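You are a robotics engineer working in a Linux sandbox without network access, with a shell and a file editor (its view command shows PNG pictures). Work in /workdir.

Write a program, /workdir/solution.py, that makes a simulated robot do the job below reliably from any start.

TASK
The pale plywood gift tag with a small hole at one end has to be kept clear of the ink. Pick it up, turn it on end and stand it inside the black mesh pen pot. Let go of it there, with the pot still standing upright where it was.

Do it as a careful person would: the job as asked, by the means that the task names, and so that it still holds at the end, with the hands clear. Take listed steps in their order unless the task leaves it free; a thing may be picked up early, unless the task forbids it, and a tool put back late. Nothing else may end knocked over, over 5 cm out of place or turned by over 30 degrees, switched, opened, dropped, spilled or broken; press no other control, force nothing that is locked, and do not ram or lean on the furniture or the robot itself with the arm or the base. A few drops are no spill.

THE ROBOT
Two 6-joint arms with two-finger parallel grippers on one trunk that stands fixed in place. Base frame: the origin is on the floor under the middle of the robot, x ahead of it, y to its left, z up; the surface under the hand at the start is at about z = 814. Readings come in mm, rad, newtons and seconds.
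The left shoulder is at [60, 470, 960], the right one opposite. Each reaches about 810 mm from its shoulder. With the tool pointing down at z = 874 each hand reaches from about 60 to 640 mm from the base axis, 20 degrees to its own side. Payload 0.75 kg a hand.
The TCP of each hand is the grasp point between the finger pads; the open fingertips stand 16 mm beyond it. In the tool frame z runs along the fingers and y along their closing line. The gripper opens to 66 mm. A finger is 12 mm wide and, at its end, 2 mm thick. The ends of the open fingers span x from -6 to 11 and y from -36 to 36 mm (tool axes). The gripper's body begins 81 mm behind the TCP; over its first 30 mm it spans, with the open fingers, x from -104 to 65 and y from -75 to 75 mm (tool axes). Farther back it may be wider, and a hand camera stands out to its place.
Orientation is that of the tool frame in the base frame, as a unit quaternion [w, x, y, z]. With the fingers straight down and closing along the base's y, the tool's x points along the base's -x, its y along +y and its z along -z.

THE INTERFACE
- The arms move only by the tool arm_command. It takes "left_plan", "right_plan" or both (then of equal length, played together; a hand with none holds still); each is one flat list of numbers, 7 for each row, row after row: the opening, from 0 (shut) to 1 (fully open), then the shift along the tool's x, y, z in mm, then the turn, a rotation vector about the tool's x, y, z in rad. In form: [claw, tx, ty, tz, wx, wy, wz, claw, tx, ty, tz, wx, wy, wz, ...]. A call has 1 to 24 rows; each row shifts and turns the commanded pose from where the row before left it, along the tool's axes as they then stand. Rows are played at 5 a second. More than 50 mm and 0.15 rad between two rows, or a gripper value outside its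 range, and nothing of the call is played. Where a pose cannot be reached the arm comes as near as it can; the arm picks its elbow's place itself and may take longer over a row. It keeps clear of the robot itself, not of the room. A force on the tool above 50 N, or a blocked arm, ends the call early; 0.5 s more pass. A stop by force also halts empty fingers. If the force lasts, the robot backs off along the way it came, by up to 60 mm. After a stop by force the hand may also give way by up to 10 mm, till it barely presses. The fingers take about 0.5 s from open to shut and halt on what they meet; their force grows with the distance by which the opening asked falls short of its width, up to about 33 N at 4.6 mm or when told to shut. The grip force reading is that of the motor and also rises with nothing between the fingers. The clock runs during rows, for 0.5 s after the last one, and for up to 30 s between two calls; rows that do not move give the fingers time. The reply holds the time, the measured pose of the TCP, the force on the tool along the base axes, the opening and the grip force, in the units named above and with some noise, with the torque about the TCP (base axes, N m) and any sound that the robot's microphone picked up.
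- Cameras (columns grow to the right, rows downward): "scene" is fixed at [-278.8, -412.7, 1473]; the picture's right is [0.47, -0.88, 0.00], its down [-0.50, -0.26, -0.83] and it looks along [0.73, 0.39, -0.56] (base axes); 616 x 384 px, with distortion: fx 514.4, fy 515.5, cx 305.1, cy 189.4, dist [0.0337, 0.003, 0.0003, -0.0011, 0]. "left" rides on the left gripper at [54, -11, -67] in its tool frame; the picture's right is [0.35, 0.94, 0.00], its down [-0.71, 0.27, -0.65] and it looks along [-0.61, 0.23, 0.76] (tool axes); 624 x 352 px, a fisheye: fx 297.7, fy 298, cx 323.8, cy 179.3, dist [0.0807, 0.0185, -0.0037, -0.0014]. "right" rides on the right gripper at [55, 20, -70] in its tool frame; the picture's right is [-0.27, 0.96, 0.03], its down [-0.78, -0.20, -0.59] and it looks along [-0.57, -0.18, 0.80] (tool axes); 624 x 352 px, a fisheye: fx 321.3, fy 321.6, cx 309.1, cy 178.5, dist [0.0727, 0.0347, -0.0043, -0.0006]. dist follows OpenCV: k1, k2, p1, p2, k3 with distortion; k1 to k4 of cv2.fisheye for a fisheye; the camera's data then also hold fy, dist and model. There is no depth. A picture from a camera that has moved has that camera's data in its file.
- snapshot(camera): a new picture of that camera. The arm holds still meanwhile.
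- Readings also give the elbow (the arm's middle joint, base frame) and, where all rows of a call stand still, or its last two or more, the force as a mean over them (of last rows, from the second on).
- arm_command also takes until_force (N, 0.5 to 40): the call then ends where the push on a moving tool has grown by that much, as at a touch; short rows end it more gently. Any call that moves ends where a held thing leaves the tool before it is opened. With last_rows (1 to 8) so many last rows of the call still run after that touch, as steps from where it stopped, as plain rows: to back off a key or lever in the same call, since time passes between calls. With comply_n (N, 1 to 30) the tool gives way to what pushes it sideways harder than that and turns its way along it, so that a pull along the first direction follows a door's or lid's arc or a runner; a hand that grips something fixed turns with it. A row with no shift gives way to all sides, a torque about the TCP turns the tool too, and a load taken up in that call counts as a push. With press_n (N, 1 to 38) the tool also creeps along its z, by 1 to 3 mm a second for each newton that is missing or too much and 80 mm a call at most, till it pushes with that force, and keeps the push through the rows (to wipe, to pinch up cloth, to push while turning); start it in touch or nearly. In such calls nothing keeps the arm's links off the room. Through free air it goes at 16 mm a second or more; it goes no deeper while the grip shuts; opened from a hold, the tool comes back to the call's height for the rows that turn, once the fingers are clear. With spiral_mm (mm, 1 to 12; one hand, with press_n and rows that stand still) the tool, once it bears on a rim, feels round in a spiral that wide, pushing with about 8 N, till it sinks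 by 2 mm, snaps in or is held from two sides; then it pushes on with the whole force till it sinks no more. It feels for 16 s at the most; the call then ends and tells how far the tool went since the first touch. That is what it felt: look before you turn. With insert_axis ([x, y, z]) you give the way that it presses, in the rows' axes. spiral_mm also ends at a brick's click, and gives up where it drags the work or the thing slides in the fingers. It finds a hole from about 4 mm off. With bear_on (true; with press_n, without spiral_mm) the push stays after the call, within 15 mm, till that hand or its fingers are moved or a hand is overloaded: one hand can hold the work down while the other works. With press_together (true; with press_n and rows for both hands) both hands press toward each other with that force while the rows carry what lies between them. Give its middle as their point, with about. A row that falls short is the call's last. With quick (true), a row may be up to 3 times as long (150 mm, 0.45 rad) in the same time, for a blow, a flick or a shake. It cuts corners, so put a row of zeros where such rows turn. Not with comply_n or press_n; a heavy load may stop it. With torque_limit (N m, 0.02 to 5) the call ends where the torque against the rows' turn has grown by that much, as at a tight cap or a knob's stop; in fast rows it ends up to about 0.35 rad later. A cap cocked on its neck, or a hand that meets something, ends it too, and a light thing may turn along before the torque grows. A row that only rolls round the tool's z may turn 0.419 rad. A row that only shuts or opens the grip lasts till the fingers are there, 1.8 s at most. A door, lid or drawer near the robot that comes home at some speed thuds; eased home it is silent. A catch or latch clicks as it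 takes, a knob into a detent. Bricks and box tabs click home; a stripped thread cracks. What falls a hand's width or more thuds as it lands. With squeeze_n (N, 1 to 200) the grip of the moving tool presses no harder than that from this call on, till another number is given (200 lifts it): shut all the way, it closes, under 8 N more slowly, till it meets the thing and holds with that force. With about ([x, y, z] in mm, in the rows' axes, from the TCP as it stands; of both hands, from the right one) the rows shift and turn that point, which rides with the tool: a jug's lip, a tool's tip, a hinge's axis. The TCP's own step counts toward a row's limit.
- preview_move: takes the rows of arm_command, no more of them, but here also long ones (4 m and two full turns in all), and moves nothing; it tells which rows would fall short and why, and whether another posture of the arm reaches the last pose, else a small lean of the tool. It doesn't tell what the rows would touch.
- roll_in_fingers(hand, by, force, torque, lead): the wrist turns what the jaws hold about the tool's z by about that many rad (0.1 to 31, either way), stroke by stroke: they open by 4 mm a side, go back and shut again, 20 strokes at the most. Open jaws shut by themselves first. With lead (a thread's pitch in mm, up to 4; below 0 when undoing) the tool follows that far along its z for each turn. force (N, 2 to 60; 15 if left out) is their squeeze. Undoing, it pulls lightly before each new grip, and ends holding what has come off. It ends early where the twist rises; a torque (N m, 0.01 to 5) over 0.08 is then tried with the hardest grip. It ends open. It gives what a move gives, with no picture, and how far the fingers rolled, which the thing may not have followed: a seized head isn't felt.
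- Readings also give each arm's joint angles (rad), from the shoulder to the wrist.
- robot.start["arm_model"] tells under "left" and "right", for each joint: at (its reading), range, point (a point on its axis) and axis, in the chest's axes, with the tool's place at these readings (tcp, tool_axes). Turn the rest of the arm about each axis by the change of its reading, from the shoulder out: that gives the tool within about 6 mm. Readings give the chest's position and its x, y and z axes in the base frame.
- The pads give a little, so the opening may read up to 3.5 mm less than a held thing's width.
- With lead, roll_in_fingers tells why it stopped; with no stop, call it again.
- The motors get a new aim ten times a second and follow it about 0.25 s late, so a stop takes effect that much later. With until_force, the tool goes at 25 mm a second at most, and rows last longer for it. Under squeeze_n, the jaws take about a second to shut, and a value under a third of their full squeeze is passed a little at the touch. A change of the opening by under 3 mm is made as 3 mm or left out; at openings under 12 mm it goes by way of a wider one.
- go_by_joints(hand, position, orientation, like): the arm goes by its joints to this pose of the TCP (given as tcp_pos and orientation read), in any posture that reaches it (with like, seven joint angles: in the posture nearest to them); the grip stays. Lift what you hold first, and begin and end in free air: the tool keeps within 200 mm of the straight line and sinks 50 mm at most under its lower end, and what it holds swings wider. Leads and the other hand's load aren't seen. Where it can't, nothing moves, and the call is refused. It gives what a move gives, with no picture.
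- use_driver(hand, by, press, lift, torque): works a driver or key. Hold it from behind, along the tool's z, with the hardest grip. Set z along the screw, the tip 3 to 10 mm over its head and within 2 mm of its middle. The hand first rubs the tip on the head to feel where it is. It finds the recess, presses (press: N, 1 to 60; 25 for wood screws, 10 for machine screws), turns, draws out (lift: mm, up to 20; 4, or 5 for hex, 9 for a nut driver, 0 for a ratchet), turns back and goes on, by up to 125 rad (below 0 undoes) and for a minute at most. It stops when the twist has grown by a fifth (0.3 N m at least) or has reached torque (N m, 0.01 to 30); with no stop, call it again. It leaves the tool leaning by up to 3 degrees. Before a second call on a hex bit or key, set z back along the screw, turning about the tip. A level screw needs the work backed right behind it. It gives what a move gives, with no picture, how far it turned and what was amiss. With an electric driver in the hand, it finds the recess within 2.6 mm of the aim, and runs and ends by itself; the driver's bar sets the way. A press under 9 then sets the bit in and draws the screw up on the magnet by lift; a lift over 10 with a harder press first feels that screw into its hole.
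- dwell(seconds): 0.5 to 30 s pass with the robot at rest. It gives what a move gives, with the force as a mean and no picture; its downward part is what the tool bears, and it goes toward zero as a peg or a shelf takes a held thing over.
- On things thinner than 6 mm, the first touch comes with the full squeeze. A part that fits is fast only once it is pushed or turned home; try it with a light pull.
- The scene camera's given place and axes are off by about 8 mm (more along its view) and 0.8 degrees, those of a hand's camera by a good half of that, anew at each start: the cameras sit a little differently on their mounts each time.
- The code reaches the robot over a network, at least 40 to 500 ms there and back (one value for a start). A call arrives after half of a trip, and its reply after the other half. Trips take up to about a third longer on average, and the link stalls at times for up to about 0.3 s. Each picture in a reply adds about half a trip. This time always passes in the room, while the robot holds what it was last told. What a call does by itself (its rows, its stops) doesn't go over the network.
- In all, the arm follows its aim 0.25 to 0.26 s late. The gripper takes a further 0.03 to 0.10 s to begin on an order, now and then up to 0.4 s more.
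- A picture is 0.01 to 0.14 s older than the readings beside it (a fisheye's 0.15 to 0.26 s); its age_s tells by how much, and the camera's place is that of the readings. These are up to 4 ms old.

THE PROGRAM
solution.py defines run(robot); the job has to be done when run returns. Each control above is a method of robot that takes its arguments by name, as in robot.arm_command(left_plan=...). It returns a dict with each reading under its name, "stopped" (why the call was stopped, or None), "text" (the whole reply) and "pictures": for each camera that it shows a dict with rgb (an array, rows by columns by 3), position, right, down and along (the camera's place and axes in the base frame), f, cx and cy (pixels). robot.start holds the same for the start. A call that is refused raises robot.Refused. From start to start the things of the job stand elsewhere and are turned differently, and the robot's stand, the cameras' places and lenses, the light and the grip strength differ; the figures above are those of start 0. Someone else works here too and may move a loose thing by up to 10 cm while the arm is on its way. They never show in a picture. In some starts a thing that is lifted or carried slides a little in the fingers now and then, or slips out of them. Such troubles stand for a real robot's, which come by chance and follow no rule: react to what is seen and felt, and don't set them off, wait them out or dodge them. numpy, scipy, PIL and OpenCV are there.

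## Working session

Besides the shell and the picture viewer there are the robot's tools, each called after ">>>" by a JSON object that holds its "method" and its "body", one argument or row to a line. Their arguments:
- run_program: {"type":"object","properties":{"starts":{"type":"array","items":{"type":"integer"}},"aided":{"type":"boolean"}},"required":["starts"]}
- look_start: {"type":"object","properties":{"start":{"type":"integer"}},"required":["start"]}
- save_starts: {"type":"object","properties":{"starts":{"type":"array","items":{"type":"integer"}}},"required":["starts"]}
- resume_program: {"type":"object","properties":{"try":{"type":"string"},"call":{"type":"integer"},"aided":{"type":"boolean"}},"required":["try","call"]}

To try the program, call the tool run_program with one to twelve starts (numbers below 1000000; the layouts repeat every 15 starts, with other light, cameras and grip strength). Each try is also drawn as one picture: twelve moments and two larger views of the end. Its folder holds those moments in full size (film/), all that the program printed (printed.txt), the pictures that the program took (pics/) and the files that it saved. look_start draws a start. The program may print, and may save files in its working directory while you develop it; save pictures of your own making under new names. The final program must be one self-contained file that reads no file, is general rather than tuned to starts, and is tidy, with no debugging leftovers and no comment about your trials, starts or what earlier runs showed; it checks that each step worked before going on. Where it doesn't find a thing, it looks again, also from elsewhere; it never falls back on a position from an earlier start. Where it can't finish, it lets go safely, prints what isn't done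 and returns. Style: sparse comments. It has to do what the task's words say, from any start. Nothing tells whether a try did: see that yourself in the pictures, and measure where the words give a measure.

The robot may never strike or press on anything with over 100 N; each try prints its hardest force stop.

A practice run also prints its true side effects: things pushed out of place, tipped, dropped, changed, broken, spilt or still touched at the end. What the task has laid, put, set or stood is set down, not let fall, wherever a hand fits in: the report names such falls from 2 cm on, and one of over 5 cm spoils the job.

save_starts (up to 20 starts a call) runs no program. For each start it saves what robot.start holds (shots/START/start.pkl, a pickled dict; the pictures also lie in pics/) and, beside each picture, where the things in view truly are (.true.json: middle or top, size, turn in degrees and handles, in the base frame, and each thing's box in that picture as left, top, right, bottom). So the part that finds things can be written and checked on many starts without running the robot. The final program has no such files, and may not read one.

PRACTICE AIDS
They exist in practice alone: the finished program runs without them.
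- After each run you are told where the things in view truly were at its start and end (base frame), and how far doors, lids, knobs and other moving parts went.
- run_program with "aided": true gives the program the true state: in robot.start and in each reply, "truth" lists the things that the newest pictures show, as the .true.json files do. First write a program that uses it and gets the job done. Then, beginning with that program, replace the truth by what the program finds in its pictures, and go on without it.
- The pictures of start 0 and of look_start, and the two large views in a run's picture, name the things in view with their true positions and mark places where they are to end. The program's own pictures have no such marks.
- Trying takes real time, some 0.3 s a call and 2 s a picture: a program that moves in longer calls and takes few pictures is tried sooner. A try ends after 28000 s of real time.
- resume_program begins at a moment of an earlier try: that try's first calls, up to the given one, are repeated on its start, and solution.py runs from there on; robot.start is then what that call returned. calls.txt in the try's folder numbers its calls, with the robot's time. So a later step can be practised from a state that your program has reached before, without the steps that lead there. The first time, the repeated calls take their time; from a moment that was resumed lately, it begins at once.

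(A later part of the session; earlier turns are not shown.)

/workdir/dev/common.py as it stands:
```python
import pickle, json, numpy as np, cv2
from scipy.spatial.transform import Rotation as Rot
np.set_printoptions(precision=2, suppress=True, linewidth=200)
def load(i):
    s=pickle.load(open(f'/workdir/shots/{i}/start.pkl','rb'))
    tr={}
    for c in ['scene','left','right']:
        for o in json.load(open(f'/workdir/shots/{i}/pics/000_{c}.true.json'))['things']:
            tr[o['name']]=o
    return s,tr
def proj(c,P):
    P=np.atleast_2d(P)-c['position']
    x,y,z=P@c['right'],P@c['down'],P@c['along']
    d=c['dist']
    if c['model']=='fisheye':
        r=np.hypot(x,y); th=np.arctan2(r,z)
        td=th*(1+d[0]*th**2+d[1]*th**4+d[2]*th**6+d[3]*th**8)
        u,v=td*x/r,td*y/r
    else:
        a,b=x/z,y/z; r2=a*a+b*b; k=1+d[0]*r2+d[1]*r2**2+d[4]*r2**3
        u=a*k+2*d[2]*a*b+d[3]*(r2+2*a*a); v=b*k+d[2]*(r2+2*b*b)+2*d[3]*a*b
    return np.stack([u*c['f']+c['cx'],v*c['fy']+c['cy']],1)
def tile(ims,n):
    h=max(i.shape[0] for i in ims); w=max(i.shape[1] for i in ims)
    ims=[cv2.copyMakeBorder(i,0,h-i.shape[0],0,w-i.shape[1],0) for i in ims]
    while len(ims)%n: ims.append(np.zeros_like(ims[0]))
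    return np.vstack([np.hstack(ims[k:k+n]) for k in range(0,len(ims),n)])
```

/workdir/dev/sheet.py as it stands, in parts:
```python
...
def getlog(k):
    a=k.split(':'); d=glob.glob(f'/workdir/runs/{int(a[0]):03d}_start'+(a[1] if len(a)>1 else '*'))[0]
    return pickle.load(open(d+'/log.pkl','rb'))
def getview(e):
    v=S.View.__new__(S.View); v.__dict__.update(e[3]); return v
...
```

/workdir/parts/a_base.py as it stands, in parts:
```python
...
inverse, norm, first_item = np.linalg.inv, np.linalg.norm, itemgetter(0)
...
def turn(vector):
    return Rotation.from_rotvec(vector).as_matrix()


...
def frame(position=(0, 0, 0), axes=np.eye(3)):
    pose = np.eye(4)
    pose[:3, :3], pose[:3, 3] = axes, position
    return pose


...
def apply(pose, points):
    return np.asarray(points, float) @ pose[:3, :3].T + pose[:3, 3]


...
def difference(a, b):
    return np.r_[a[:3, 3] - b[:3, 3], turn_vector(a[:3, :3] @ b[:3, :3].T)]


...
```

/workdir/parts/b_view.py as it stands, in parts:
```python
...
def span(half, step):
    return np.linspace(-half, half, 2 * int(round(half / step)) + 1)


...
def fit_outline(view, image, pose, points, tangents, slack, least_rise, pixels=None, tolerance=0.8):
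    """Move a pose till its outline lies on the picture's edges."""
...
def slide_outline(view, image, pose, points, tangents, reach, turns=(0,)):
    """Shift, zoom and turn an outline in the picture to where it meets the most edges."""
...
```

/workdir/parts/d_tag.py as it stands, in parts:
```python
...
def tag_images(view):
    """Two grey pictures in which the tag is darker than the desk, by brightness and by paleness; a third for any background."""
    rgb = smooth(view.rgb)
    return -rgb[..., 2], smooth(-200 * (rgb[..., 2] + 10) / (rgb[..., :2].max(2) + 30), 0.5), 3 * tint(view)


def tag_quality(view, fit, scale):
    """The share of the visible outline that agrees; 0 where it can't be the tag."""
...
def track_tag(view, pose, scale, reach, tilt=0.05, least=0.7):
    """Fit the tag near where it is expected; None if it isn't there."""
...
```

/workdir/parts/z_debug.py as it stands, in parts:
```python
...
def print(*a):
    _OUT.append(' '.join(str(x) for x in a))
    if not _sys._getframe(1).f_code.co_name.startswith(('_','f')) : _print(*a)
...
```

>>> {"method": "run_program", "body": {
  "starts": [116,125,126,127,128,129,130,131,132,133,134,135]
}}

```text
start 116: the program ran to its end; ended at 124 s after 56 calls; force stops 0; side effects: none; picture: runs/025_start116/film.png
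truly, at the start (base frame, mm): plywood gift tag middle [351.0, 117.0, 801.0], turned -75.0 degrees; pen pot middle [337.0, -19.0, 850.0], turned -147.0 degrees; wooden heart stamp middle [433.0, 273.0, 811.0], turned -65.0 degrees
truly, at the end (base frame, mm): plywood gift tag middle [339.0, -17.0, 850.0], turned -124.0 degrees; pen pot middle [337.0, -19.0, 850.0], turned -147.0 degrees; stamp cleaner spray trigger middle [473.0, -642.0, 987.0], turned to -0.0 degrees (shut 0.0, open 20.0); wooden heart stamp middle [433.0, 273.0, 811.0], turned -65.0 degrees; stamp cleaner spray middle [500.0, -659.0, 916.0], turned -32.0 degrees; long acrylic block middle [641.0, -356.0, 811.0], turned -91.0 degrees; stamp scrub pad middle [597.0, -543.0, 807.0], turned -97.0 degrees; poppy field cling stamp middle [641.0, -356.0, 801.0], turned 89.0 degrees
truly, parts that move: stamp cleaner spray trigger turns from 0 (shut) to 20 (open) degrees: -0 at the start, -0 to -0 on the way, -0 at the end
The tag stands in the pen pot.

start 125: the program ran to its end; ended at 165 s after 73 calls; force stops 0; side effects: none; picture: runs/025_start125/film.png
truly, at the start (base frame, mm): plywood gift tag middle [428.0, 41.0, 726.0], turned 156.0 degrees; pen pot middle [434.0, -177.0, 771.0], turned -48.0 degrees; wooden heart stamp middle [509.0, 198.0, 735.0], turned -59.0 degrees; stamp cleaner spray trigger middle [464.0, -574.0, 896.0], turned to -0.0 degrees (shut 0.0, open 20.0); long acrylic block middle [546.0, -297.0, 736.0], turned -59.0 degrees; poppy field cling stamp middle [546.0, -297.0, 726.0], turned 121.0 degrees; grid paper middle [707.0, 74.0, 728.0], its own corners [[592.0, 290.0, 728.0], [556.0, -119.0, 728.0], [821.0, -142.0,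 728.0], [857.0, 267.0, 728.0]], 100% lying open
truly, at the end (base frame, mm): plywood gift tag middle [434.0, -177.0, 771.0], turned -52.0 degrees; pen pot middle [434.0, -177.0, 771.0], turned -48.0 degrees; stamp cleaner spray trigger middle [464.0, -574.0, 896.0], turned to -0.0 degrees (shut 0.0, open 20.0); stamp cleaner spray middle [486.0, -593.0, 831.0], turned -41.0 degrees; long acrylic block middle [546.0, -297.0, 736.0], turned -59.0 degrees; poppy field cling stamp middle [546.0, -297.0, 726.0], turned 121.0 degrees
truly, parts that move: stamp cleaner spray trigger turns from 0 (shut) to 20 (open) degrees: -0 at the start, -0 to -0 on the way, -0 at the end; poppy stamp case lid turns from 0 (shut) to 184 (open) degrees: -0 at the start, -0 to -0 on the way, -0 at the end
Setback: the tag isn't seen where it was
The tag stands in the pen pot.

start 126: the program ran to its end; ended at 149 s after 62 calls; force stops 0; side effects: none; picture: runs/025_start126/film.png
truly, at the start (base frame, mm): plywood gift tag middle [433.0, -16.0, 719.0], turned 89.0 degrees; pen pot middle [348.0, -126.0, 763.0], turned -121.0 degrees; wooden heart stamp middle [448.0, 150.0, 727.0], turned -132.0 degrees; long acrylic block middle [535.0, -332.0, 728.0], turned -53.0 degrees; poppy field cling stamp middle [535.0, -332.0, 718.0], turned 127.0 degrees; grid paper middle [668.0, 44.0, 720.0], its own corners [[540.0, 251.0, 720.0], [532.0, -158.0, 720.0], [797.0, -163.0, 720.0], [805.0, 246.0, 720.0]], 100% lying open
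truly, at the end (base frame, mm): plywood gift tag middle [349.0, -124.0, 763.0], turned -112.0 degrees; pen pot middle [348.0, -126.0, 763.0], turned -121.0 degrees; stamp cleaner spray trigger middle [556.0, -653.0, 888.0], turned to -0.0 degrees (shut 0.0, open 20.0); long acrylic block middle [535.0, -332.0, 728.0], turned -53.0 degrees; poppy field cling stamp middle [535.0, -332.0, 718.0], turned 127.0 degrees
truly, parts that move: stamp cleaner spray trigger turns from 0 (shut) to 20 (open) degrees: -0 at the start, -0 to -0 on the way, -0 at the end; poppy stamp case lid turns from 0 (shut) to 184 (open) degrees: -0 at the start, -0 to -0 on the way, -0 at the end; plate of the stamping platform turns from 0 (shut) to 108 (open) degrees: -0.2 at the start, -0.2 to -0.2 on the way, -0.2 at the end
The tag stands in the pen pot.

start 127: the program ran to its end; ended at 133 s after 56 calls; force stops 0; side effects: none; picture: runs/025_start127/film.png
truly, at the start (base frame, mm): plywood gift tag middle [382.0, 143.0, 733.0], turned 138.0 degrees; pen pot middle [323.0, -37.0, 778.0], turned 132.0 degrees; wooden heart stamp middle [386.0, 273.0, 742.0], turned -109.0 degrees; long acrylic block middle [519.0, -307.0, 743.0], turned -48.0 degrees; poppy stamp case lid middle [741.0, 267.0, 748.0], turned to -0.0 degrees (shut 0.0, open 184.0); grid paper middle [667.0, 79.0, 735.0], its own corners [[550.0, 295.0, 735.0], [519.0, -116.0, 735.0], [784.0, -136.0, 735.0], [816.0, 275.0, 735.0]], 100% lying open; poppy field cling stamp middle [519.0, -308.0, 733.0], turned 132.0 degrees; folded white card base middle [686.0, 101.0, 735.0], its own corners [[643.0, 172.0, 736.0], [632.0, 39.0, 736.0], [632.0, 39.0, 735.0], [643.0, 172.0, 735.0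]], 52% lying open; poppy stamp case middle [741.0, 270.0, 741.0], turned -83.0 degrees; white card strip middle [683.0, 76.0, 736.0], its own corners [[662.0, 145.0, 737.0], [649.0, 12.0, 736.0], [703.0, 7.0, 737.0], [716.0, 140.0, 737.0]], 100% lying open
truly, at the end (base frame, mm): plywood gift tag middle [324.0, -34.0, 778.0], turned -32.0 degrees; pen pot middle [323.0, -37.0, 778.0], turned 132.0 degrees; stamp cleaner spray trigger middle [458.0, -581.0, 903.0], turned to -0.0 degrees (shut 0.0, open 20.0); stamp cleaner spray middle [476.0, -604.0, 839.0], turned -53.0 degrees; wooden heart stamp middle [386.0, 273.0, 742.0], turned -109.0 degrees; long acrylic block middle [519.0, -307.0, 743.0], turned -48.0 degrees; poppy field cling stamp middle [519.0, -308.0, 733.0], turned 132.0 degrees; stamp scrub pad middle [529.0, -477.0, 739.0], turned -101.0 degrees
truly, parts that move: poppy stamp case lid turns from 0 (shut) to 184 (open) degrees: -0 at the start, -0 to -0 on the way, -0 at the end; stamp cleaner spray trigger turns from 0 (shut) to 20 (open) degrees: -0 at the start, -0 to -0 on the way, -0 at the end; plate of the stamping platform turns from 0 (shut) to 108 (open) degrees: -0.2 at the start, -0.2 to -0.2 on the way, -0.2 at the end
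The tag stands in the pen pot.

start 128: the program ran to its end; ended at 163 s after 71 calls; force stops 0; side effects: none; picture: runs/025_start128/film.png
truly, at the start (base frame, mm): plywood gift tag middle [456.0, 142.0, 727.0], turned -48.0 degrees; pen pot middle [419.0, -1.0, 771.0], turned -121.0 degrees; wooden heart stamp middle [385.0, 278.0, 736.0], turned -67.0 degrees; long acrylic block middle [555.0, -267.0, 736.0], turned -32.0 degrees; poppy field cling stamp middle [555.0, -267.0, 727.0], turned 148.0 degrees
truly, at the end (base frame, mm): plywood gift tag middle [422.0, -3.0, 767.0], turned -35.0 degrees; pen pot middle [420.0, -1.0, 771.0], turned -121.0 degrees; stamp cleaner spray trigger middle [587.0, -565.0, 896.0], turned to -0.0 degrees (shut 0.0, open 20.0); wooden heart stamp middle [385.0, 278.0, 736.0], turned -67.0 degrees; stamp cleaner spray middle [615.0, -573.0, 831.0], turned -16.0 degrees; stamp scrub pad middle [566.0, -444.0, 732.0], turned -100.0 degrees
truly, parts that move: stamp cleaner spray trigger turns from 0 (shut) to 20 (open) degrees: -0 at the start, -0 to -0 on the way, -0 at the end; poppy stamp case lid turns from 0 (shut) to 184 (open) degrees: -0 at the start, -0 to -0 on the way, -0 at the end
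Setback: the tag isn't seen where it was
The tag stands in the pen pot.

start 129: the program ran to its end; ended at 142 s after 62 calls; force stops 0; side effects: none; picture: runs/025_start129/film.png
truly, at the start (base frame, mm): plywood gift tag middle [503.0, 22.0, 805.0], turned -92.0 degrees; pen pot middle [392.0, -103.0, 855.0], turned 179.0 degrees; wooden heart stamp middle [440.0, 206.0, 815.0], turned -30.0 degrees
truly, at the end (base frame, mm): plywood gift tag middle [392.0, -98.0, 855.0], turned -43.0 degrees; pen pot middle [392.0, -103.0, 855.0], turned 179.0 degrees; wooden heart stamp middle [440.0, 206.0, 815.0], turned -30.0 degrees; stamp cleaner spray trigger middle [637.0, -721.0, 992.0], turned to -0.0 degrees (shut 0.0, open 20.0)
truly, parts that move: stamp cleaner spray trigger turns from 0 (shut) to 20 (open) degrees: -0 at the start, -0 to -0 on the way, -0 at the end; poppy stamp case lid turns from 0 (shut) to 184 (open) degrees: -0 at the start, -0 to -0 on the way, -0 at the end; plate of the stamping platform turns from 0 (shut) to 108 (open) degrees: -0.2 at the start, -0.2 to -0.2 on the way, -0.2 at the end
The tag stands in the pen pot.

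start 130: the program ran to its end; ended at 321 s after 147 calls; force stops 0; side effects: none; picture: runs/025_start130/film.png
truly, at the start (base frame, mm): plywood gift tag middle [350.0, -20.0, 734.0], turned -150.0 degrees; pen pot middle [298.0, -135.0, 780.0], turned -46.0 degrees; wooden heart stamp middle [389.0, 127.0, 743.0], turned -150.0 degrees; long acrylic block middle [544.0, -384.0, 744.0], turned -101.0 degrees; poppy field cling stamp middle [544.0, -384.0, 734.0], turned 79.0 degrees; stamp scrub pad middle [488.0, -554.0, 740.0], turned -110.0 degrees
truly, at the end (base frame, mm): plywood gift tag middle [298.0, -138.0, 780.0], turned -44.0 degrees; pen pot middle [298.0, -135.0, 780.0], turned -46.0 degrees; stamp cleaner spray trigger middle [513.0, -691.0, 907.0], turned to -0.0 degrees (shut 0.0, open 20.0); long acrylic block middle [544.0, -384.0, 744.0], turned -101.0 degrees; poppy field cling stamp middle [544.0, -384.0, 734.0], turned 79.0 degrees; stamp scrub pad middle [488.0, -554.0, 740.0], turned -110.0 degrees
truly, parts that move: stamp cleaner spray trigger turns from 0 (shut) to 20 (open) degrees: -0 at the start, -0 to -0 on the way, -0 at the end; poppy stamp case lid turns from 0 (shut) to 184 (open) degrees: -0 at the start, -0 to -0 on the way, -0 at the end
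Setback: stopped in row 19 (left hand): the held thing left the tool; the commanded pose is now the measured one
Setback: stopped in row 5 (right hand): the held thing left the tool; the commanded pose is now the measured one
Setback: stopped in row 6 (right hand): the held thing left the tool; the commanded pose is now the measured one
The tag stands in the pen pot.

start 131: the program ran to its end; ended at 137 s after 58 calls; force stops 0; side effects: none; picture: runs/025_start131/film.png
truly, at the start (base frame, mm): plywood gift tag middle [351.0, 117.0, 801.0], turned -75.0 degrees; pen pot middle [337.0, -19.0, 850.0], turned -147.0 degrees; wooden heart stamp middle [433.0, 273.0, 811.0], turned -65.0 degrees
truly, at the end (base frame, mm): plywood gift tag middle [337.0, -15.0, 850.0], turned -32.0 degrees; pen pot middle [337.0, -19.0, 850.0], turned -147.0 degrees; stamp cleaner spray trigger middle [473.0, -642.0, 987.0], turned to -0.0 degrees (shut 0.0, open 20.0); wooden heart stamp middle [433.0, 273.0, 811.0], turned -65.0 degrees; stamp cleaner spray middle [500.0, -659.0, 916.0], turned -32.0 degrees; long acrylic block middle [641.0, -356.0, 811.0], turned -91.0 degrees; stamp scrub pad middle [597.0, -543.0, 807.0], turned -97.0 degrees; poppy field cling stamp middle [641.0, -356.0, 801.0], turned 89.0 degrees
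truly, parts that move: stamp cleaner spray trigger turns from 0 (shut) to 20 (open) degrees: -0 at the start, -0 to -0 on the way, -0 at the end
The tag stands in the pen pot.

start 132: the program ran to its end; ended at 195 s after 87 calls; force stops 1, the hardest at 50 N; side effects: none; picture: runs/025_start132/film.png
truly, at the start (base frame, mm): plywood gift tag middle [330.0, 186.0, 786.0], turned -156.0 degrees; pen pot middle [351.0, -38.0, 835.0], turned -48.0 degrees; wooden heart stamp middle [481.0, 266.0, 796.0], turned -91.0 degrees
truly, at the end (base frame, mm): plywood gift tag middle [353.0, -37.0, 835.0], turned -34.0 degrees; pen pot middle [351.0, -38.0, 835.0], turned -48.0 degrees; wooden heart stamp middle [481.0, 266.0, 796.0], turned -91.0 degrees; stamp cleaner spray trigger middle [646.0, -610.0, 971.0], turned to -0.0 degrees (shut 0.0, open 20.0); stamp scrub pad middle [589.0, -433.0, 791.0], turned -43.0 degrees
truly, parts that move: stamp cleaner spray trigger turns from 0 (shut) to 20 (open) degrees: -0 at the start, -0 to -0 on the way, -0 at the end; poppy stamp case lid turns from 0 (shut) to 184 (open) degrees: -0 at the start, -0 to -0 on the way, -0 at the end
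Setback: stopped in row 7 (left hand): the force on the tool passed its limit at 50 N (the readings are from after the stop); the commanded pose is now the measured one
The tag stands in the pen pot.

start 133: the program ran to its end; ended at 132 s after 60 calls; force stops 0; side effects: none; picture: runs/025_start133/film.png
truly, at the start (base frame, mm): plywood gift tag middle [437.0, 23.0, 711.0], turned -109.0 degrees; pen pot middle [358.0, -213.0, 755.0], turned 15.0 degrees; wooden heart stamp middle [458.0, 156.0, 720.0], turned -71.0 degrees; stamp cleaner spray trigger middle [504.0, -638.0, 877.0], turned to -0.0 degrees (shut 0.0, open 20.0); long acrylic block middle [580.0, -364.0, 721.0], turned -87.0 degrees; poppy field cling stamp middle [579.0, -364.0, 711.0], turned 93.0 degrees; stamp scrub pad middle [534.0, -528.0, 717.0], turned -99.0 degrees; grid paper middle [671.0, 15.0, 712.0], its own corners [[562.0, 227.0, 712.0], [523.0, -171.0, 712.0], [780.0, -197.0, 712.0], [820.0, 202.0, 712.0]], 100% lying open; white card strip middle [686.0, 12.0, 714.0], its own corners [[668.0, 79.0, 715.0], [652.0, -50.0, 714.0], [705.0, -56.0, 715.0], [720.0, 73.0, 715.0]], 100% lying open; stamp cleaner spray middle [524.0, -658.0, 814.0], turned -45.0 degrees; folded white card base middle [691.0, 36.0, 713.0], its own corners [[650.0, 105.0, 714.0], [637.0, -23.0, 714.0], [637.0, -23.0, 713.0], [650.0, 105.0, 713.0]], 52% lying open; dragonfly cling stamp middle [695.0, 155.0, 716.0], turned -85.0 degrees
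truly, at the end (base frame, mm): plywood gift tag middle [357.0, -211.0, 755.0], turned 131.0 degrees; pen pot middle [358.0, -213.0, 755.0], turned 15.0 degrees; stamp cleaner spray trigger middle [504.0, -638.0, 877.0], turned to -0.0 degrees (shut 0.0, open 20.0)
truly, parts that move: stamp cleaner spray trigger turns from 0 (shut) to 20 (open) degrees: -0 at the start, -0 to -0 on the way, -0 at the end; poppy stamp case lid turns from 0 (shut) to 184 (open) degrees: -0 at the start, -0 to -0 on the way, -0 at the end; plate of the stamping platform turns from 0 (shut) to 108 (open) degrees: -0.2 at the start, -0.2 to -0.2 on the way, -0.2 at the end
The tag stands in the pen pot.

start 134: the program ran to its end; ended at 128 s after 55 calls; force stops 0; side effects: none; picture: runs/025_start134/film.png
truly, at the start (base frame, mm): plywood gift tag middle [285.0, 94.0, 738.0], turned 3.0 degrees; pen pot middle [340.0, -126.0, 783.0], turned -152.0 degrees; wooden heart stamp middle [448.0, 139.0, 747.0], turned -142.0 degrees; grid paper middle [662.0, 28.0, 739.0], its own corners [[540.0, 243.0, 739.0], [517.0, -172.0, 739.0], [785.0, -187.0, 739.0], [808.0, 228.0, 739.0]], 100% lying open
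truly, at the end (base frame, mm): plywood gift tag middle [341.0, -121.0, 783.0], turned -37.0 degrees; pen pot middle [340.0, -126.0, 783.0], turned -152.0 degrees; stamp cleaner spray trigger middle [458.0, -662.0, 909.0], turned to -0.0 degrees (shut 0.0, open 20.0); long acrylic block middle [580.0, -357.0, 748.0], turned -117.0 degrees; poppy field cling stamp middle [580.0, -357.0, 738.0], turned 63.0 degrees; stamp cleaner spray middle [484.0, -677.0, 844.0], turned -30.0 degrees
truly, parts that move: stamp cleaner spray trigger turns from 0 (shut) to 20 (open) degrees: -0 at the start, -0 to -0 on the way, -0 at the end; poppy stamp case lid turns from 0 (shut) to 184 (open) degrees: -0 at the start, -0 to -0 on the way, -0 at the end; plate of the stamping platform turns from 0 (shut) to 108 (open) degrees: -0.2 at the start, -0.2 to -0.2 on the way, -0.2 at the end
The tag stands in the pen pot.

start 135: the program ran to its end; ended at 208 s after 82 calls; force stops 0; side effects: none; picture: runs/025_start135/film.png
truly, at the start (base frame, mm): plywood gift tag middle [395.0, -38.0, 817.0], turned -155.0 degrees; pen pot middle [272.0, -187.0, 867.0], turned -6.0 degrees; wooden heart stamp middle [434.0, 182.0, 827.0], turned -89.0 degrees
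truly, at the end (base frame, mm): plywood gift tag middle [275.0, -184.0, 867.0], turned 142.0 degrees; pen pot middle [274.0, -184.0, 867.0], turned -6.0 degrees; long acrylic block middle [590.0, -361.0, 827.0], turned -85.0 degrees; poppy field cling stamp middle [590.0, -362.0, 816.0], turned 95.0 degrees; wooden heart stamp middle [434.0, 182.0, 827.0], turned -89.0 degrees; stamp cleaner spray trigger middle [566.0, -707.0, 1007.0], turned to -0.0 degrees (shut 0.0, open 20.0); stamp scrub pad middle [561.0, -553.0, 822.0], turned -81.0 degrees; wheat ear cling stamp middle [688.0, 297.0, 822.0], turned 10.0 degrees
truly, parts that move: stamp cleaner spray trigger turns from 0 (shut) to 20 (open) degrees: -0 at the start, -0 to -0 on the way, -0 at the end; poppy stamp case lid turns from 0 (shut) to 184 (open) degrees: -0 at the start, -0 to -0 on the way, -0 at the end
The tag stands in the pen pot.
```

```bash
cd /workdir && tail -22 runs/025_start128/dbg.txt | cut -c1-170; echo; grep -B14 -A6 STOP runs/025_start132/dbg.txt | cut -c1-200; echo; grep -v '^   move' runs/025_start130/dbg.txt | grep -E 'STOP|held |grip|PLAN|STROKE|tag scene|PALE' | grep -v travel| cut -c1-150
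```

```text
   travel c56 t121.6 left attempt/insert miss [-0.3 -1.   0.4  0.3 -0.4 -0.4] gap 65.9 held [  3. -15.  -9.   0.   6.   5.]
   travel c57 t125.2 right attempt/insert miss [-0.1 -0.8  0.8  0.8 -0.3 -1.2] gap 2.9 held [ 1. -3. -9. -1.  3.  3.]
   move c58 right attempt/insert miss [ 1.3  1.2  2.   0.3 -0.2  0.1] F [3.2 2.  5.2] gap 2.9 held [ 2. -4.  0. -1. -0.  4.]
   travel c59 t131.3 left watch_pot/look_at miss [ 0.5  0.8 -0.6 -0.3  0.6  0.5] gap 65.9 held [ 1. -3.  2.  3. -4. -0.]
[20] c60 spot pot left [426.9  -0.3 815. ] sc 0.954 
[20] c60 held left r12 d [-2.7  2.8 -0.2  0.6 -0.5  0.1] 
   move c61 right attempt/insert miss [-0.6 -0.1 -1.  -0.1  0.  -0.1] F [0.6 3.8 4.7] gap 2.9 held [-2. -3. -2.  2.  1. -1.]
[21] c62 spot pot left [426.5  -0.1 815.3] sc 0.954 
[21] c62 held left r12 d [0.1 0.6 1.5 0.1 1.2 0.2] 
   move c63 right attempt/insert miss [-0.5 -0.4  0.9 -0.3  0.2 -0. ] F [1.7 2.9 6.1] gap 2.9 held [-2. -4.  1.  3. -5. -2.]
   move c64 right attempt/insert miss [ 1.3  1.2  7.7  0.7 -0.3 -0.1] F [ 6.6  9.9 11.5] gap 2.9 held [-1.  4. -3. -0.  1. -1.]
grip c65 right to 10.0: 9.5 force 0.1
   move c66 right attempt/insert miss [ 0.8  1.4 -1.6 -0.2  0.2  0.1] F [ 0.1  1.  -8.5] gap 9.7 held [ -1. -32.   0.  -0.  -3.   1.]
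   travel c67 t151.8 right attempt/insert miss [ 0.3 -1.4  0.4 -0.4 -0.4  0.8] gap 9.7 held [ -5. -18.   5.   0.   1.  -2.]
   travel c67 t151.8 right attempt/tag_in_pot miss [ 0.3 -1.4  0.4 -0.4 -0.4  0.8] gap 9.7 held [ -5. -18.   5.   0.   1.  -2.]
   travel c68 t155.0 left tag_in_pot/look_at miss [-0.2 -0.1  1.  -0.  -0.5 -0.2] gap 65.9 held [ -0.  -1. -13.   3.   5.  -2.]
[22] c69 spot pot left [425.6  -1.5 818.2] sc 0.954 
PALE 1.00
The tag stands in the pen pot.
grip c70 right to 66.0: 65.7 force 0.1
   travel c71 t162.6 left withdraw miss [ 0.2 -0.7 -0.4 -0.2  0.2  0.2] gap 65.9 held [ -3. -14.  -5.   1.   4.  -0.]
   travel c71 t162.6 right withdraw miss [-0.  -1.4  0.4 -0.4 -0.2  0.6] gap 65.7 held [ -2. -18.   5.   0.  -2.   0.]

[4] c13 spot pot right none
PLAN 4 left lean 6 along 0 room 42 end 1 tilt 36 at [ 35. -60. 156.] pinch 0 crowd (array([ True, False, False, False]),) offs [-0.3 -0.1 -0.2  2.8 -0.6 -1.8 -0.6 -0.5  0.1  1.2  0.4 -0.2]
   travel c14 t33.1 right attempt/pick miss [ 0.1 -0.4 -0.7 -0.1 -0.1  0.2] gap 66.0 held [ -2. -16.  -1.  -1.   4.   1.]
   travel c15 t38.5 left attempt/pick miss [ 0.1  1.2  0.4 -0.   0.1  0.6] gap 66.0 held [ 1. -2. -7.  1. -1. -4.]
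   move c16 left attempt/pick miss [ 2.  -0.2  2.6 -0.3 -0.2  0.1] F [ 3.6 -1.   5.6] gap 66.0 held [ 3.  0. -1.  2. -2. -2.]
[5] c17 spot tag left [331.9 182.  788.5] sc 1.035  tips [-11.1  33.8  64.8] [-11.3 -32.2  64.3]
   move c18 left attempt/pick miss [ 0.5 -1.9  0.8  0.1 -0.2 -0.4] F [ 10.8 -11.4  -5.6] gap 66.0 held [ -2. -20.   3.   6.  -4.  -4.]
[6] c19 spot tag left [330.9 182.1 788. ] sc 1.035  tips [-0.5 31.8 37.2] [ -0.7 -33.6  28. ]
   move c20 left attempt/pick miss [ 0.1  1.2 -0.4  0.1 -0.1  0.2] F [ 2.8 -3.5  5.6] gap 66.0 held [-2. -1.  1.  8. -2. -7.]
[7] c21 spot tag left [331.1 182.4 788.5] sc 1.036  tips [-0.2 28.4 15.9] [ -0.1 -36.9   6.8]
   move c22 left attempt/pick miss [ 0.9  0.8  6.  -0.4  0.2  0.2] F [ 0.3  1.1 19.3] gap 66.0 held [  2.   8.   2.   3. -11.  -3.]
   move c23 left attempt/pick miss [-1.5  7.4  6.   0.2  0.6  0.8] F [-18.5  23.8  23.6] gap 66.0 held [  9.  14. -14.   6. -11.  -6.]
   move c24 left attempt/pick miss [ 3.  -3.   8.5 -1.2 -0.6  0. ] F [-9.6 11.8 14.5] gap 65.5 held [ 3. 10. -3.  1. -1.  2.]
[8] c25 spot tag left none
  STOP 26 attempt/pick stopped in row 7 (left hand): the force on the tool passed its limit at 50 N (the readings are from after the stop); the commanded pose is now the measured one
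Setback: stopped in row 7 (left hand): the force on the tool passed its limit at 50 N (the readings are from after the stop); the commanded pose is now the measured one
grip c27 left to 18.2: 18.1 force 0.1
   move c28 left attempt/recover miss [-2.1 -2.   6.2 -1.  -0.5 -0.2] F [ -2.4   1.9 -10. ] gap 18.3 held [ -2. -10.  -8.   2.   3.  -2.]
grip c29 left to 66.0: 66.0 force 0.1
[9] c30 spot tag scene [344.1 149.  787. ] sc 1.035 
[9] c30 spot pot scene [349.9 -40.8 887.7] sc 1.044 

[0] c1 spot tag scene [356.9  -0.1 743.4] sc 0.963 
PLAN 2 left lean 12 along 0 room 30 end 1 tilt 12 at [ 36.  -1. 155.] pinch 0 crowd (array([False,  True, False, False]),) offs [ 1.1 -0.2  0.  -2.8 -
grip c31 left to 0.0: 57.2 force 28.9
  STOP 33 attempt/hand_over stopped in row 19 (left hand): the held thing left the tool; the commanded pose is now the measured one
Setback: stopped in row 19 (left hand): the held thing left the tool; the commanded pose is now the measured one
grip c34 left to 10.0: 10.0 force 0.0
grip c35 left to 66.0: 65.6 force 0.0
[12] c36 spot tag scene none
PLAN 7 right lean 6 along 0 room 41 end -1 tilt 0 at [ 17.  77. 194.] pinch 30 crowd (array([False, False, False, False]),) offs [ 1.3  0.1  0.1 -3.2 
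grip c59 right to 0.0: 57.2 force 26.8
  STOP 61 attempt/hand_over stopped in row 5 (right hand): the held thing left the tool; the commanded pose is now the measured one
Setback: stopped in row 5 (right hand): the held thing left the tool; the commanded pose is now the measured one
grip c62 right to 10.0: 10.0 force 0.1
grip c64 right to 66.0: 65.9 force 0.0
[21] c65 spot tag scene [428.  -19.9 735.5] sc 0.978 
PLAN 7 right lean 6 along 0 room 43 end -1 tilt 0 at [  7.  63. 192.] pinch 30 crowd (array([False, False, False, False]),) offs [ 1.6  0.  -0.1 -3.2 
grip c87 right to 0.0: 57.2 force 27.1
  STOP 89 attempt/hand_over stopped in row 6 (right hand): the held thing left the tool; the commanded pose is now the measured one
Setback: stopped in row 6 (right hand): the held thing left the tool; the commanded pose is now the measured one
grip c90 right to 10.0: 10.0 force 0.1
grip c92 right to 66.0: 65.9 force 0.1
[30] c93 spot tag scene [435.7  -9.3 735.2] sc 0.977 
PLAN 7 right lean 12 along 0 room 36 end -1 tilt 12 at [-52. -12. 237.] pinch 30 crowd (array([False, False, False, False]),) offs [ 1.7  0.  -0.2 -3.
grip c115 right to 0.0: 57.2 force 26.6
[39] c118 held right r12 d [ 2.  -0.3 -7.8 -0.1  0.3 -0. ] 
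[40] c121 held right r12 d [ 0.  -0.1  0.1 -0.2  0.1  0.6] 
grip c123 left to 0.0: 2.7 force 29.2
[41] c124 held right r12 d [ 0.   0.1 -0.   0.8 -0.7  0.2] 
grip c125 right to 66.0: 65.9 force 0.2
[42] c127 held right r12 d [ 0.4  0.5  0.8 -0.5  0.6  0.3] 
[43] c135 held right r12 d [ 2.3  0.4 -1.7  0.3  0.3 -0.1] 
[44] c137 held right r12 d [-0.   0.1 -0.3  0.   0.3 -0. ] 
grip c140 left to 10.0: 9.5 force 0.1
PALE 0.60
grip c146 left to 66.0: 65.9 force 0.1
```

View /workdir/runs/025_start128/film.png

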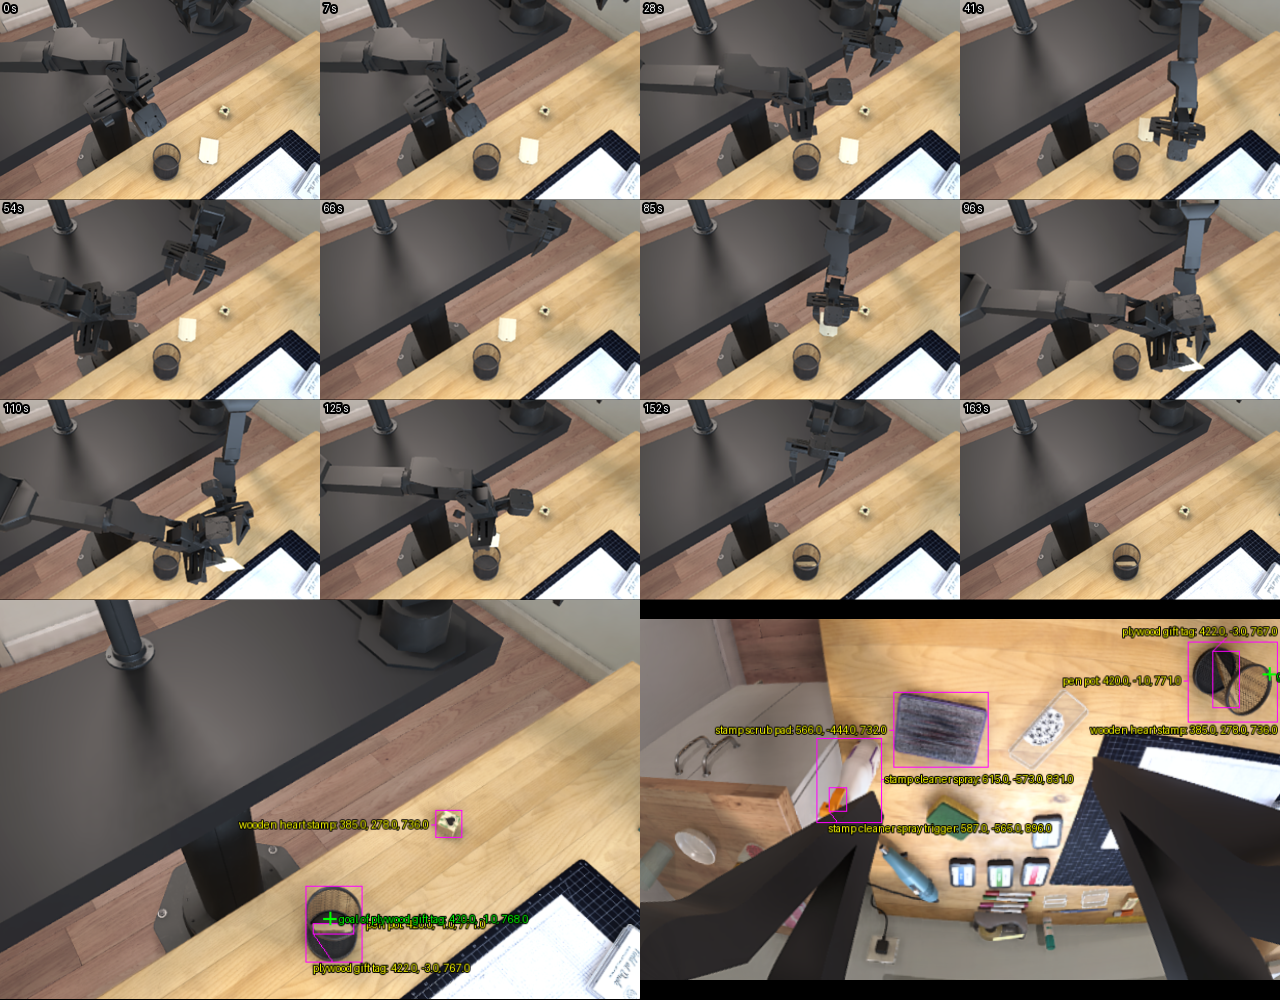

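```bash
cd /workdir/dev && python3 sheet.py 1 025:132 6,7,8,9; sed -n '/STOP/,$p' ../runs/025_start132/dbg.txt | grep -E 'pick|tips|grip' | head -40 | cut -c1-170; cat forces.py
```

```text
  STOP 26 attempt/pick stopped in row 7 (left hand): the force on the tool passed its limit at 50 N (the readings are from after the stop); the commanded pose is now the 
grip c27 left to 18.2: 18.1 force 0.1
grip c29 left to 66.0: 66.0 force 0.1
   travel c43 t92.6 right attempt/pick miss [-0.2 -1.   0.4  0.2 -0.4 -0.5] gap 66.0 held [ -1. -12.  -6.  -2.   5.   3.]
   travel c44 t98.0 left attempt/pick miss [ 0.1  0.9  0.3 -0.1 -0.3  0.1] gap 66.0 held [ 2. -2. -8. -1.  1.  2.]
   move c45 left attempt/pick miss [-0.2 -0.8  0.3  0.2  0.2  0.2] F [ 3.8 -1.8  5.9] gap 66.0 held [ 1. -4.  2.  0. -3. -3.]
[14] c46 spot tag left [345.1 151.2 788.4] sc 1.036  tips [-12.8  33.9  62.6] [-12.6 -32.1  62.7]
   move c47 left attempt/pick miss [ 0.7 -2.1  1.4 -0.2 -0.2 -0.4] F [ 12.8 -12.3  -3.9] gap 66.0 held [  0. -24.   6.  -0.  -5.  -2.]
[15] c48 spot tag left [345.7 151.  789. ] sc 1.036  tips [ 1.  31.1 36.5] [  0.5 -34.2  26.9]
   move c49 left attempt/pick miss [ 0.2  3.1 -0.4  0.2 -0.1  0.1] F [ 1.8 -2.   6. ] gap 66.0 held [-1. -2.  1.  2. -3. -2.]
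[16] c50 spot tag left [346.1 151.6 788.7] sc 1.036  tips [-0.9 26.9 16.5] [ -0.9 -38.4   7.4]
   move c51 left attempt/pick miss [ 0.4  1.2  5.5  0.2 -0.2  0.3] F [-0.7  2.5 17.9] gap 66.0 held [  0.   6.   1.   9. -10. -11.]
   move c52 left attempt/pick miss [0.8 3.9 5.4 0.4 0.3 0.8] F [-17.   21.4  17.8] gap 66.0 held [  4.   6. -10.   5. -11.  -8.]
   move c53 left attempt/pick miss [ 2.4  2.9  5.6  0.  -0.1  1. ] F [-16.5  21.5  15.2] gap 66.0 held [  5.   6. -10.   2.  -6.  -6.]
[17] c54 spot tag left [348.6 147.5 787.5] sc 1.038  tips [-3.8 34.5 -4.1] [ -2.7 -31.4  -4. ]
grip c55 left to 0.0: 61.3 force 30.1
   move c56 left attempt/pick miss [ 0.3 -2.1  1.5 -0.4 -0.1 -0.3] F [-2.1  1.8 -9. ] gap 61.3 held [ -1. -23.  -7.  -3.  -0.   5.]
grip c65 right to 0.0: 3.1 force 30.3
grip c67 left to 66.0: 66.0 force 0.1
grip c81 right to 10.0: 10.0 force 0.1
grip c86 right to 66.0: 66.0 force 0.1
import re,glob,sys,numpy as np
for pat in sys.argv[1:]:
  for d in sorted(glob.glob(f'/workdir/runs/{pat}*/dbg.txt')):
    best=(0,'')
    for l in open(d):
        m=re.search(r'(\S+) miss .* F \[(.*?)\]',l)
        if m: best=max(best,(round(np.linalg.norm([float(x) for x in m[2].split()])),m[1]))
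    print(d.split('/')[-2],*best,end=' | ')
```

View /workdir/pics/sheet.png

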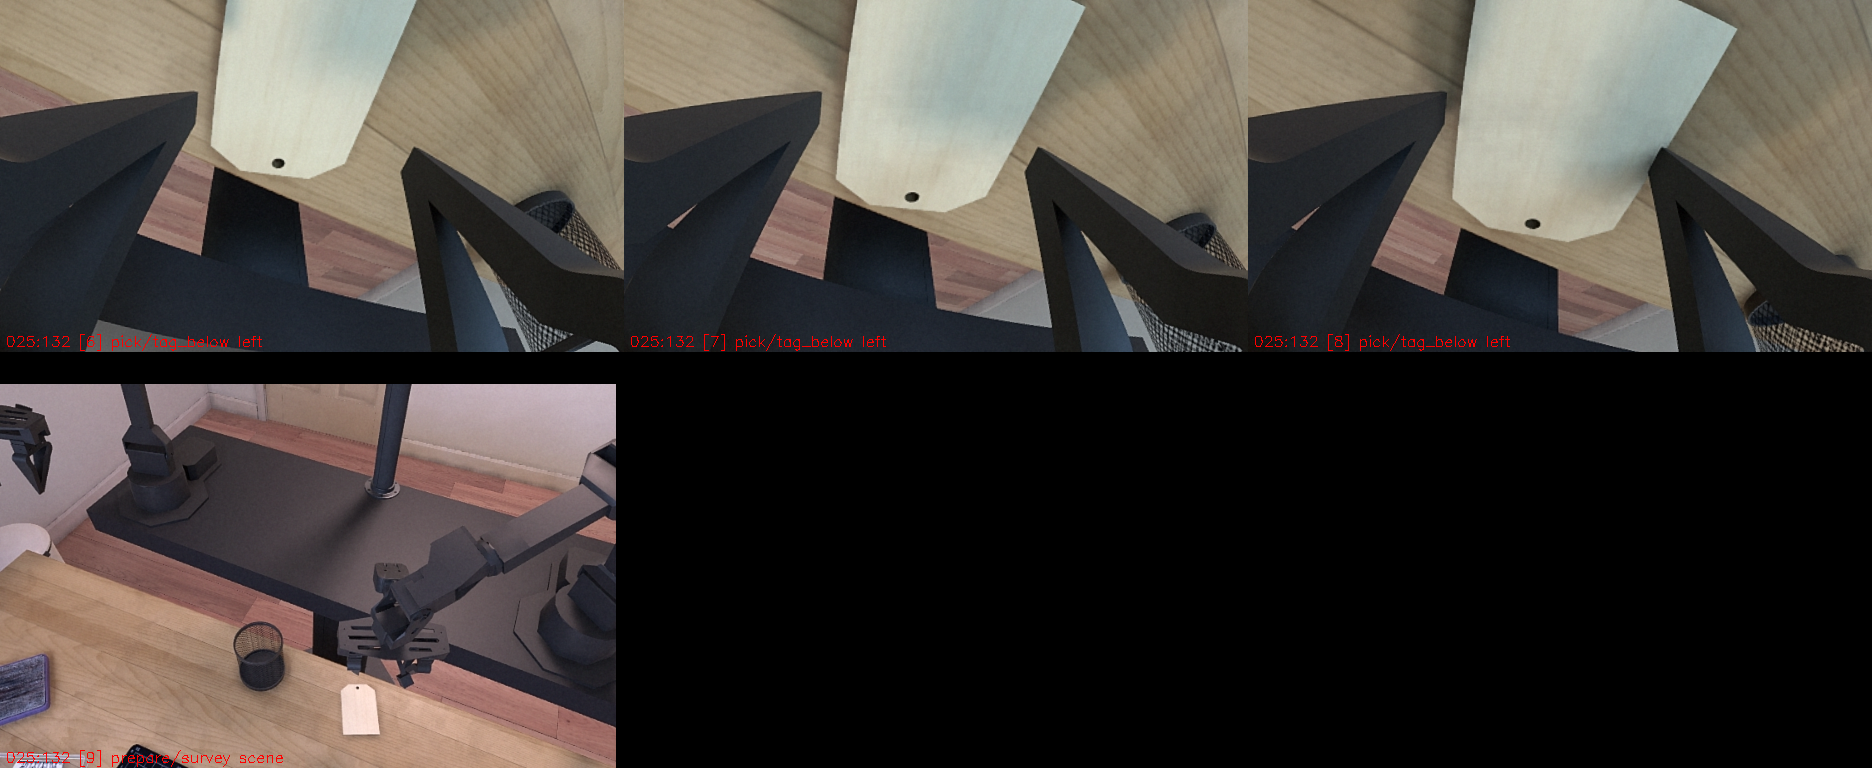

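```bash
cd /workdir/dev && cat > t7.py <<'E'
from sheet import *
L=getlog('25:132'); e=L[8]; v=getview(e); x=e[4]; sc=x[32]
pose=S.frame(x[24:27]+[0,0,x[34]+4*sc],S.turn(x[27]*S.UP))
for im in S.tag_images(v):
    P=S.TAG_POINTS*sc
    px=S.slide_outline(v,im,pose,P,S.TAG_TANGENTS,20,S.span(.1,.05))
    f=S.fit_outline(v,im,pose,P,S.TAG_TANGENTS,[60,60,60,.05,.05,.3],4,px)
    T=S.inverse(f.pose)@e[5]['left'][0]
    print(S.tag_quality(v,f,sc),f.agrees.sum(),f.visible.sum(),S.difference(f.pose,pose)*[1,1,1,57,57,57],S.apply(T,S.TIP+np.outer([1,-1],[0,33,0])).ravel())
E
python3 t7.py; cd ..; grep -B1 -A1 'spot tag .* none' runs/02[45]*/dbg.txt runs/019*/dbg.txt | grep -A1 -B1 'attempt/pick' | grep none | cut -c1-80; python3 dev/forces.py 024 025; grep -h -B1 'grip c.* to 0.0: [56]' runs/02[45]*/dbg.txt | grep tips | sed 's/.*tips//'
```

```text
0.0 18 85 [-8.5 -9.4  2.5  2.7 -7.8  9.7] [ -6.1  41.6  -4.8 -17.  -23.5  -6.3]
0.0 34 69 [  6.9 -12.8   1.    1.1  -0.1  -1.5] [ -1.7  30.5  -0.9   0.1 -35.4  -3.5]
0.0 15 74 [-26.5   8.8  -1.5  -0.4 -17.2  15.9] [ -2.8  66.8 -10.9 -21.4   3.6  -6.6]
runs/024_start113/dbg.txt:[6] c19 spot tag left none
runs/024_start116/dbg.txt:[6] c19 spot tag left none
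runs/024_start117/dbg.txt:[6] c19 spot tag left none
runs/024_start124/dbg.txt:[6] c19 spot tag left none
runs/025_start125/dbg.txt:[6] c19 spot tag left none
runs/025_start128/dbg.txt:[6] c19 spot tag left none
runs/025_start132/dbg.txt:[8] c25 spot tag left none
runs/019_start106/dbg.txt:[6] c20 spot tag left none
runs/019_start109/dbg.txt:[6] c19 spot tag left none
runs/019_start111/dbg.txt:[6] c19 spot tag left none
024_start113 21 attempt/hand_over | 024_start114 38 attempt/pick | 024_start115 29 attempt/hand_over | 024_start116 36 attempt/hand_over | 024_start117 37 attempt/pick | 024_start118 27 attempt/pick | 024_start119 23 attempt/hand_over | 024_start120 35 attempt/pick | 024_start121 30 attempt/insert | 024_start122 34 attempt/hand_over | 024_start123 33 attempt/hand_over | 024_start124 34 prepare/slide | 025_start116 33 attempt/insert | 025_start125 28 attempt/pick | 025_start126 34 attempt/pick | 025_start127 30 attempt/hand_over | 025_start128 29 attempt/hand_over | 025_start129 38 attempt/pick | 025_start130 37 attempt/insert | 025_start131 34 attempt/insert | 025_start132 38 attempt/pick | 025_start133 26 attempt/pick | 025_start134 26 attempt/pick | 025_start135 35 attempt/pick |  [ 0.5 34.2 -3.5] [  0.9 -31.1  -3.4]
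 [  4.1 -31.3  -1.1] [ 4.4 34.6 -1. ]
 [-0.1 35.4 -1.8] [  0.1 -30.5  -2.4]
 [-2.  33.  -3.2] [ -1.8 -32.8  -3.2]
 [ 3.  31.6 -2.6] [  1.6 -34.4  -2.7]
 [-0.1 31.4 -3.9] [ -0.2 -31.3  -3.3]
 [ 0.2 33.8 -1.6] [  0.6 -30.5  -1.5]
 [-0.7 32.9 -3.1] [ -0.8 -31.8  -3.5]
 [-1.9 33.5 -3.5] [ -1.  -32.3  -3.5]
 [ 1.2 32.7 -2.9] [  1.5 -32.6  -3.2]
 [  2.3 -34.5  -3.3] [ 1.7 31.5 -3.2]
 [ -0.2 -31.2  -1.9] [ 0.1 33.2 -1.7]
 [-0.1 33.2 -3.2] [ -0.6 -32.   -3.3]
 [ 1.5 33.2 -2.5] [  1.4 -31.6  -1.8]
 [ -1.4 -32.2  -3.2] [-1.6 33.3 -3.4]
 [ -2.9 -34.3  -1.6] [-2.8 31.6 -1.9]
 [ -1.9 -32.3  -2.9] [-1.2 33.7 -3.2]
 [-0.4 34.6 -2.4] [  0.8 -31.2  -2. ]
 [  2.3 -31.5  -1.6] [ 2.3 33.5 -1.9]
 [ 0.4 34.2 -2.5] [  0.2 -31.1  -2.6]
 [ -0.2 -32.9  -2.7] [ 0.4 33.  -3.2]
 [ -1.3 -32.4  -2.8] [-1.3 33.5 -3.2]
 [ -2.2 -32.6  -2.3] [-1.3 33.3 -2.6]
 [ 5.5 33.7 -2.6] [  4.9 -31.4  -2.5]
 [-3.8 34.5 -4.1] [ -2.7 -31.4  -4. ]
 [ 1.  34.2 -2.2] [  0.9 -31.8  -2.6]
 [ 0.5 31.7 -2.9] [  0.7 -33.1  -3. ]
 [-1.8 33.8 -3.1] [ -1.2 -32.1  -3.9]
```

```bash
cd /workdir/dev && cat > t8.py <<'E'
from sheet import *
import time
n=0; T=0
for d in sorted(glob.glob('/workdir/runs/02[45]*'))[int(sys.argv[1])::2]:
    L=pickle.load(open(d+'/log.pkl','rb'))
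    for i,e in enumerate(L):
        if 'tag_below' not in e[0]: continue
        v=getview(e); x=e[4]; sc=x[32]; pose=S.frame(x[24:27]+[0,0,x[34]+4*sc],S.turn(x[27]*S.UP))
        a=S.track_tag(v,pose,sc,20); r=max(20,6000/S.norm(pose[:3,3]-v.pose[:3,3])); t=time.time(); b=S.track_tag(v,pose,sc,r); T+=time.time()-t; n+=1
        if (a is None)!=(b is None) or (a and S.norm(S.difference(a.pose,b.pose)[:3])>1):
            print(d[-3:],i,round(r),a and S.difference(a.pose,pose)[:3],b and S.difference(b.pose,pose)[:3], b and S.apply(S.inverse(b.pose)@e[5][e[1]][0],S.TIP+np.outer([1,-1],[0,33,0])).ravel())
print(n,T/n)
E
(OMP_NUM_THREADS=1 python3 t8.py 0 & OMP_NUM_THREADS=1 python3 t8.py 1; wait)
```

```text
61 0.19602951456288822
132 8 69 None [  6.7 -13.6   0.2] [ -1.9  29.9  -0.5  -0.7 -36.1  -2.3]
76 0.20975249064596077
```

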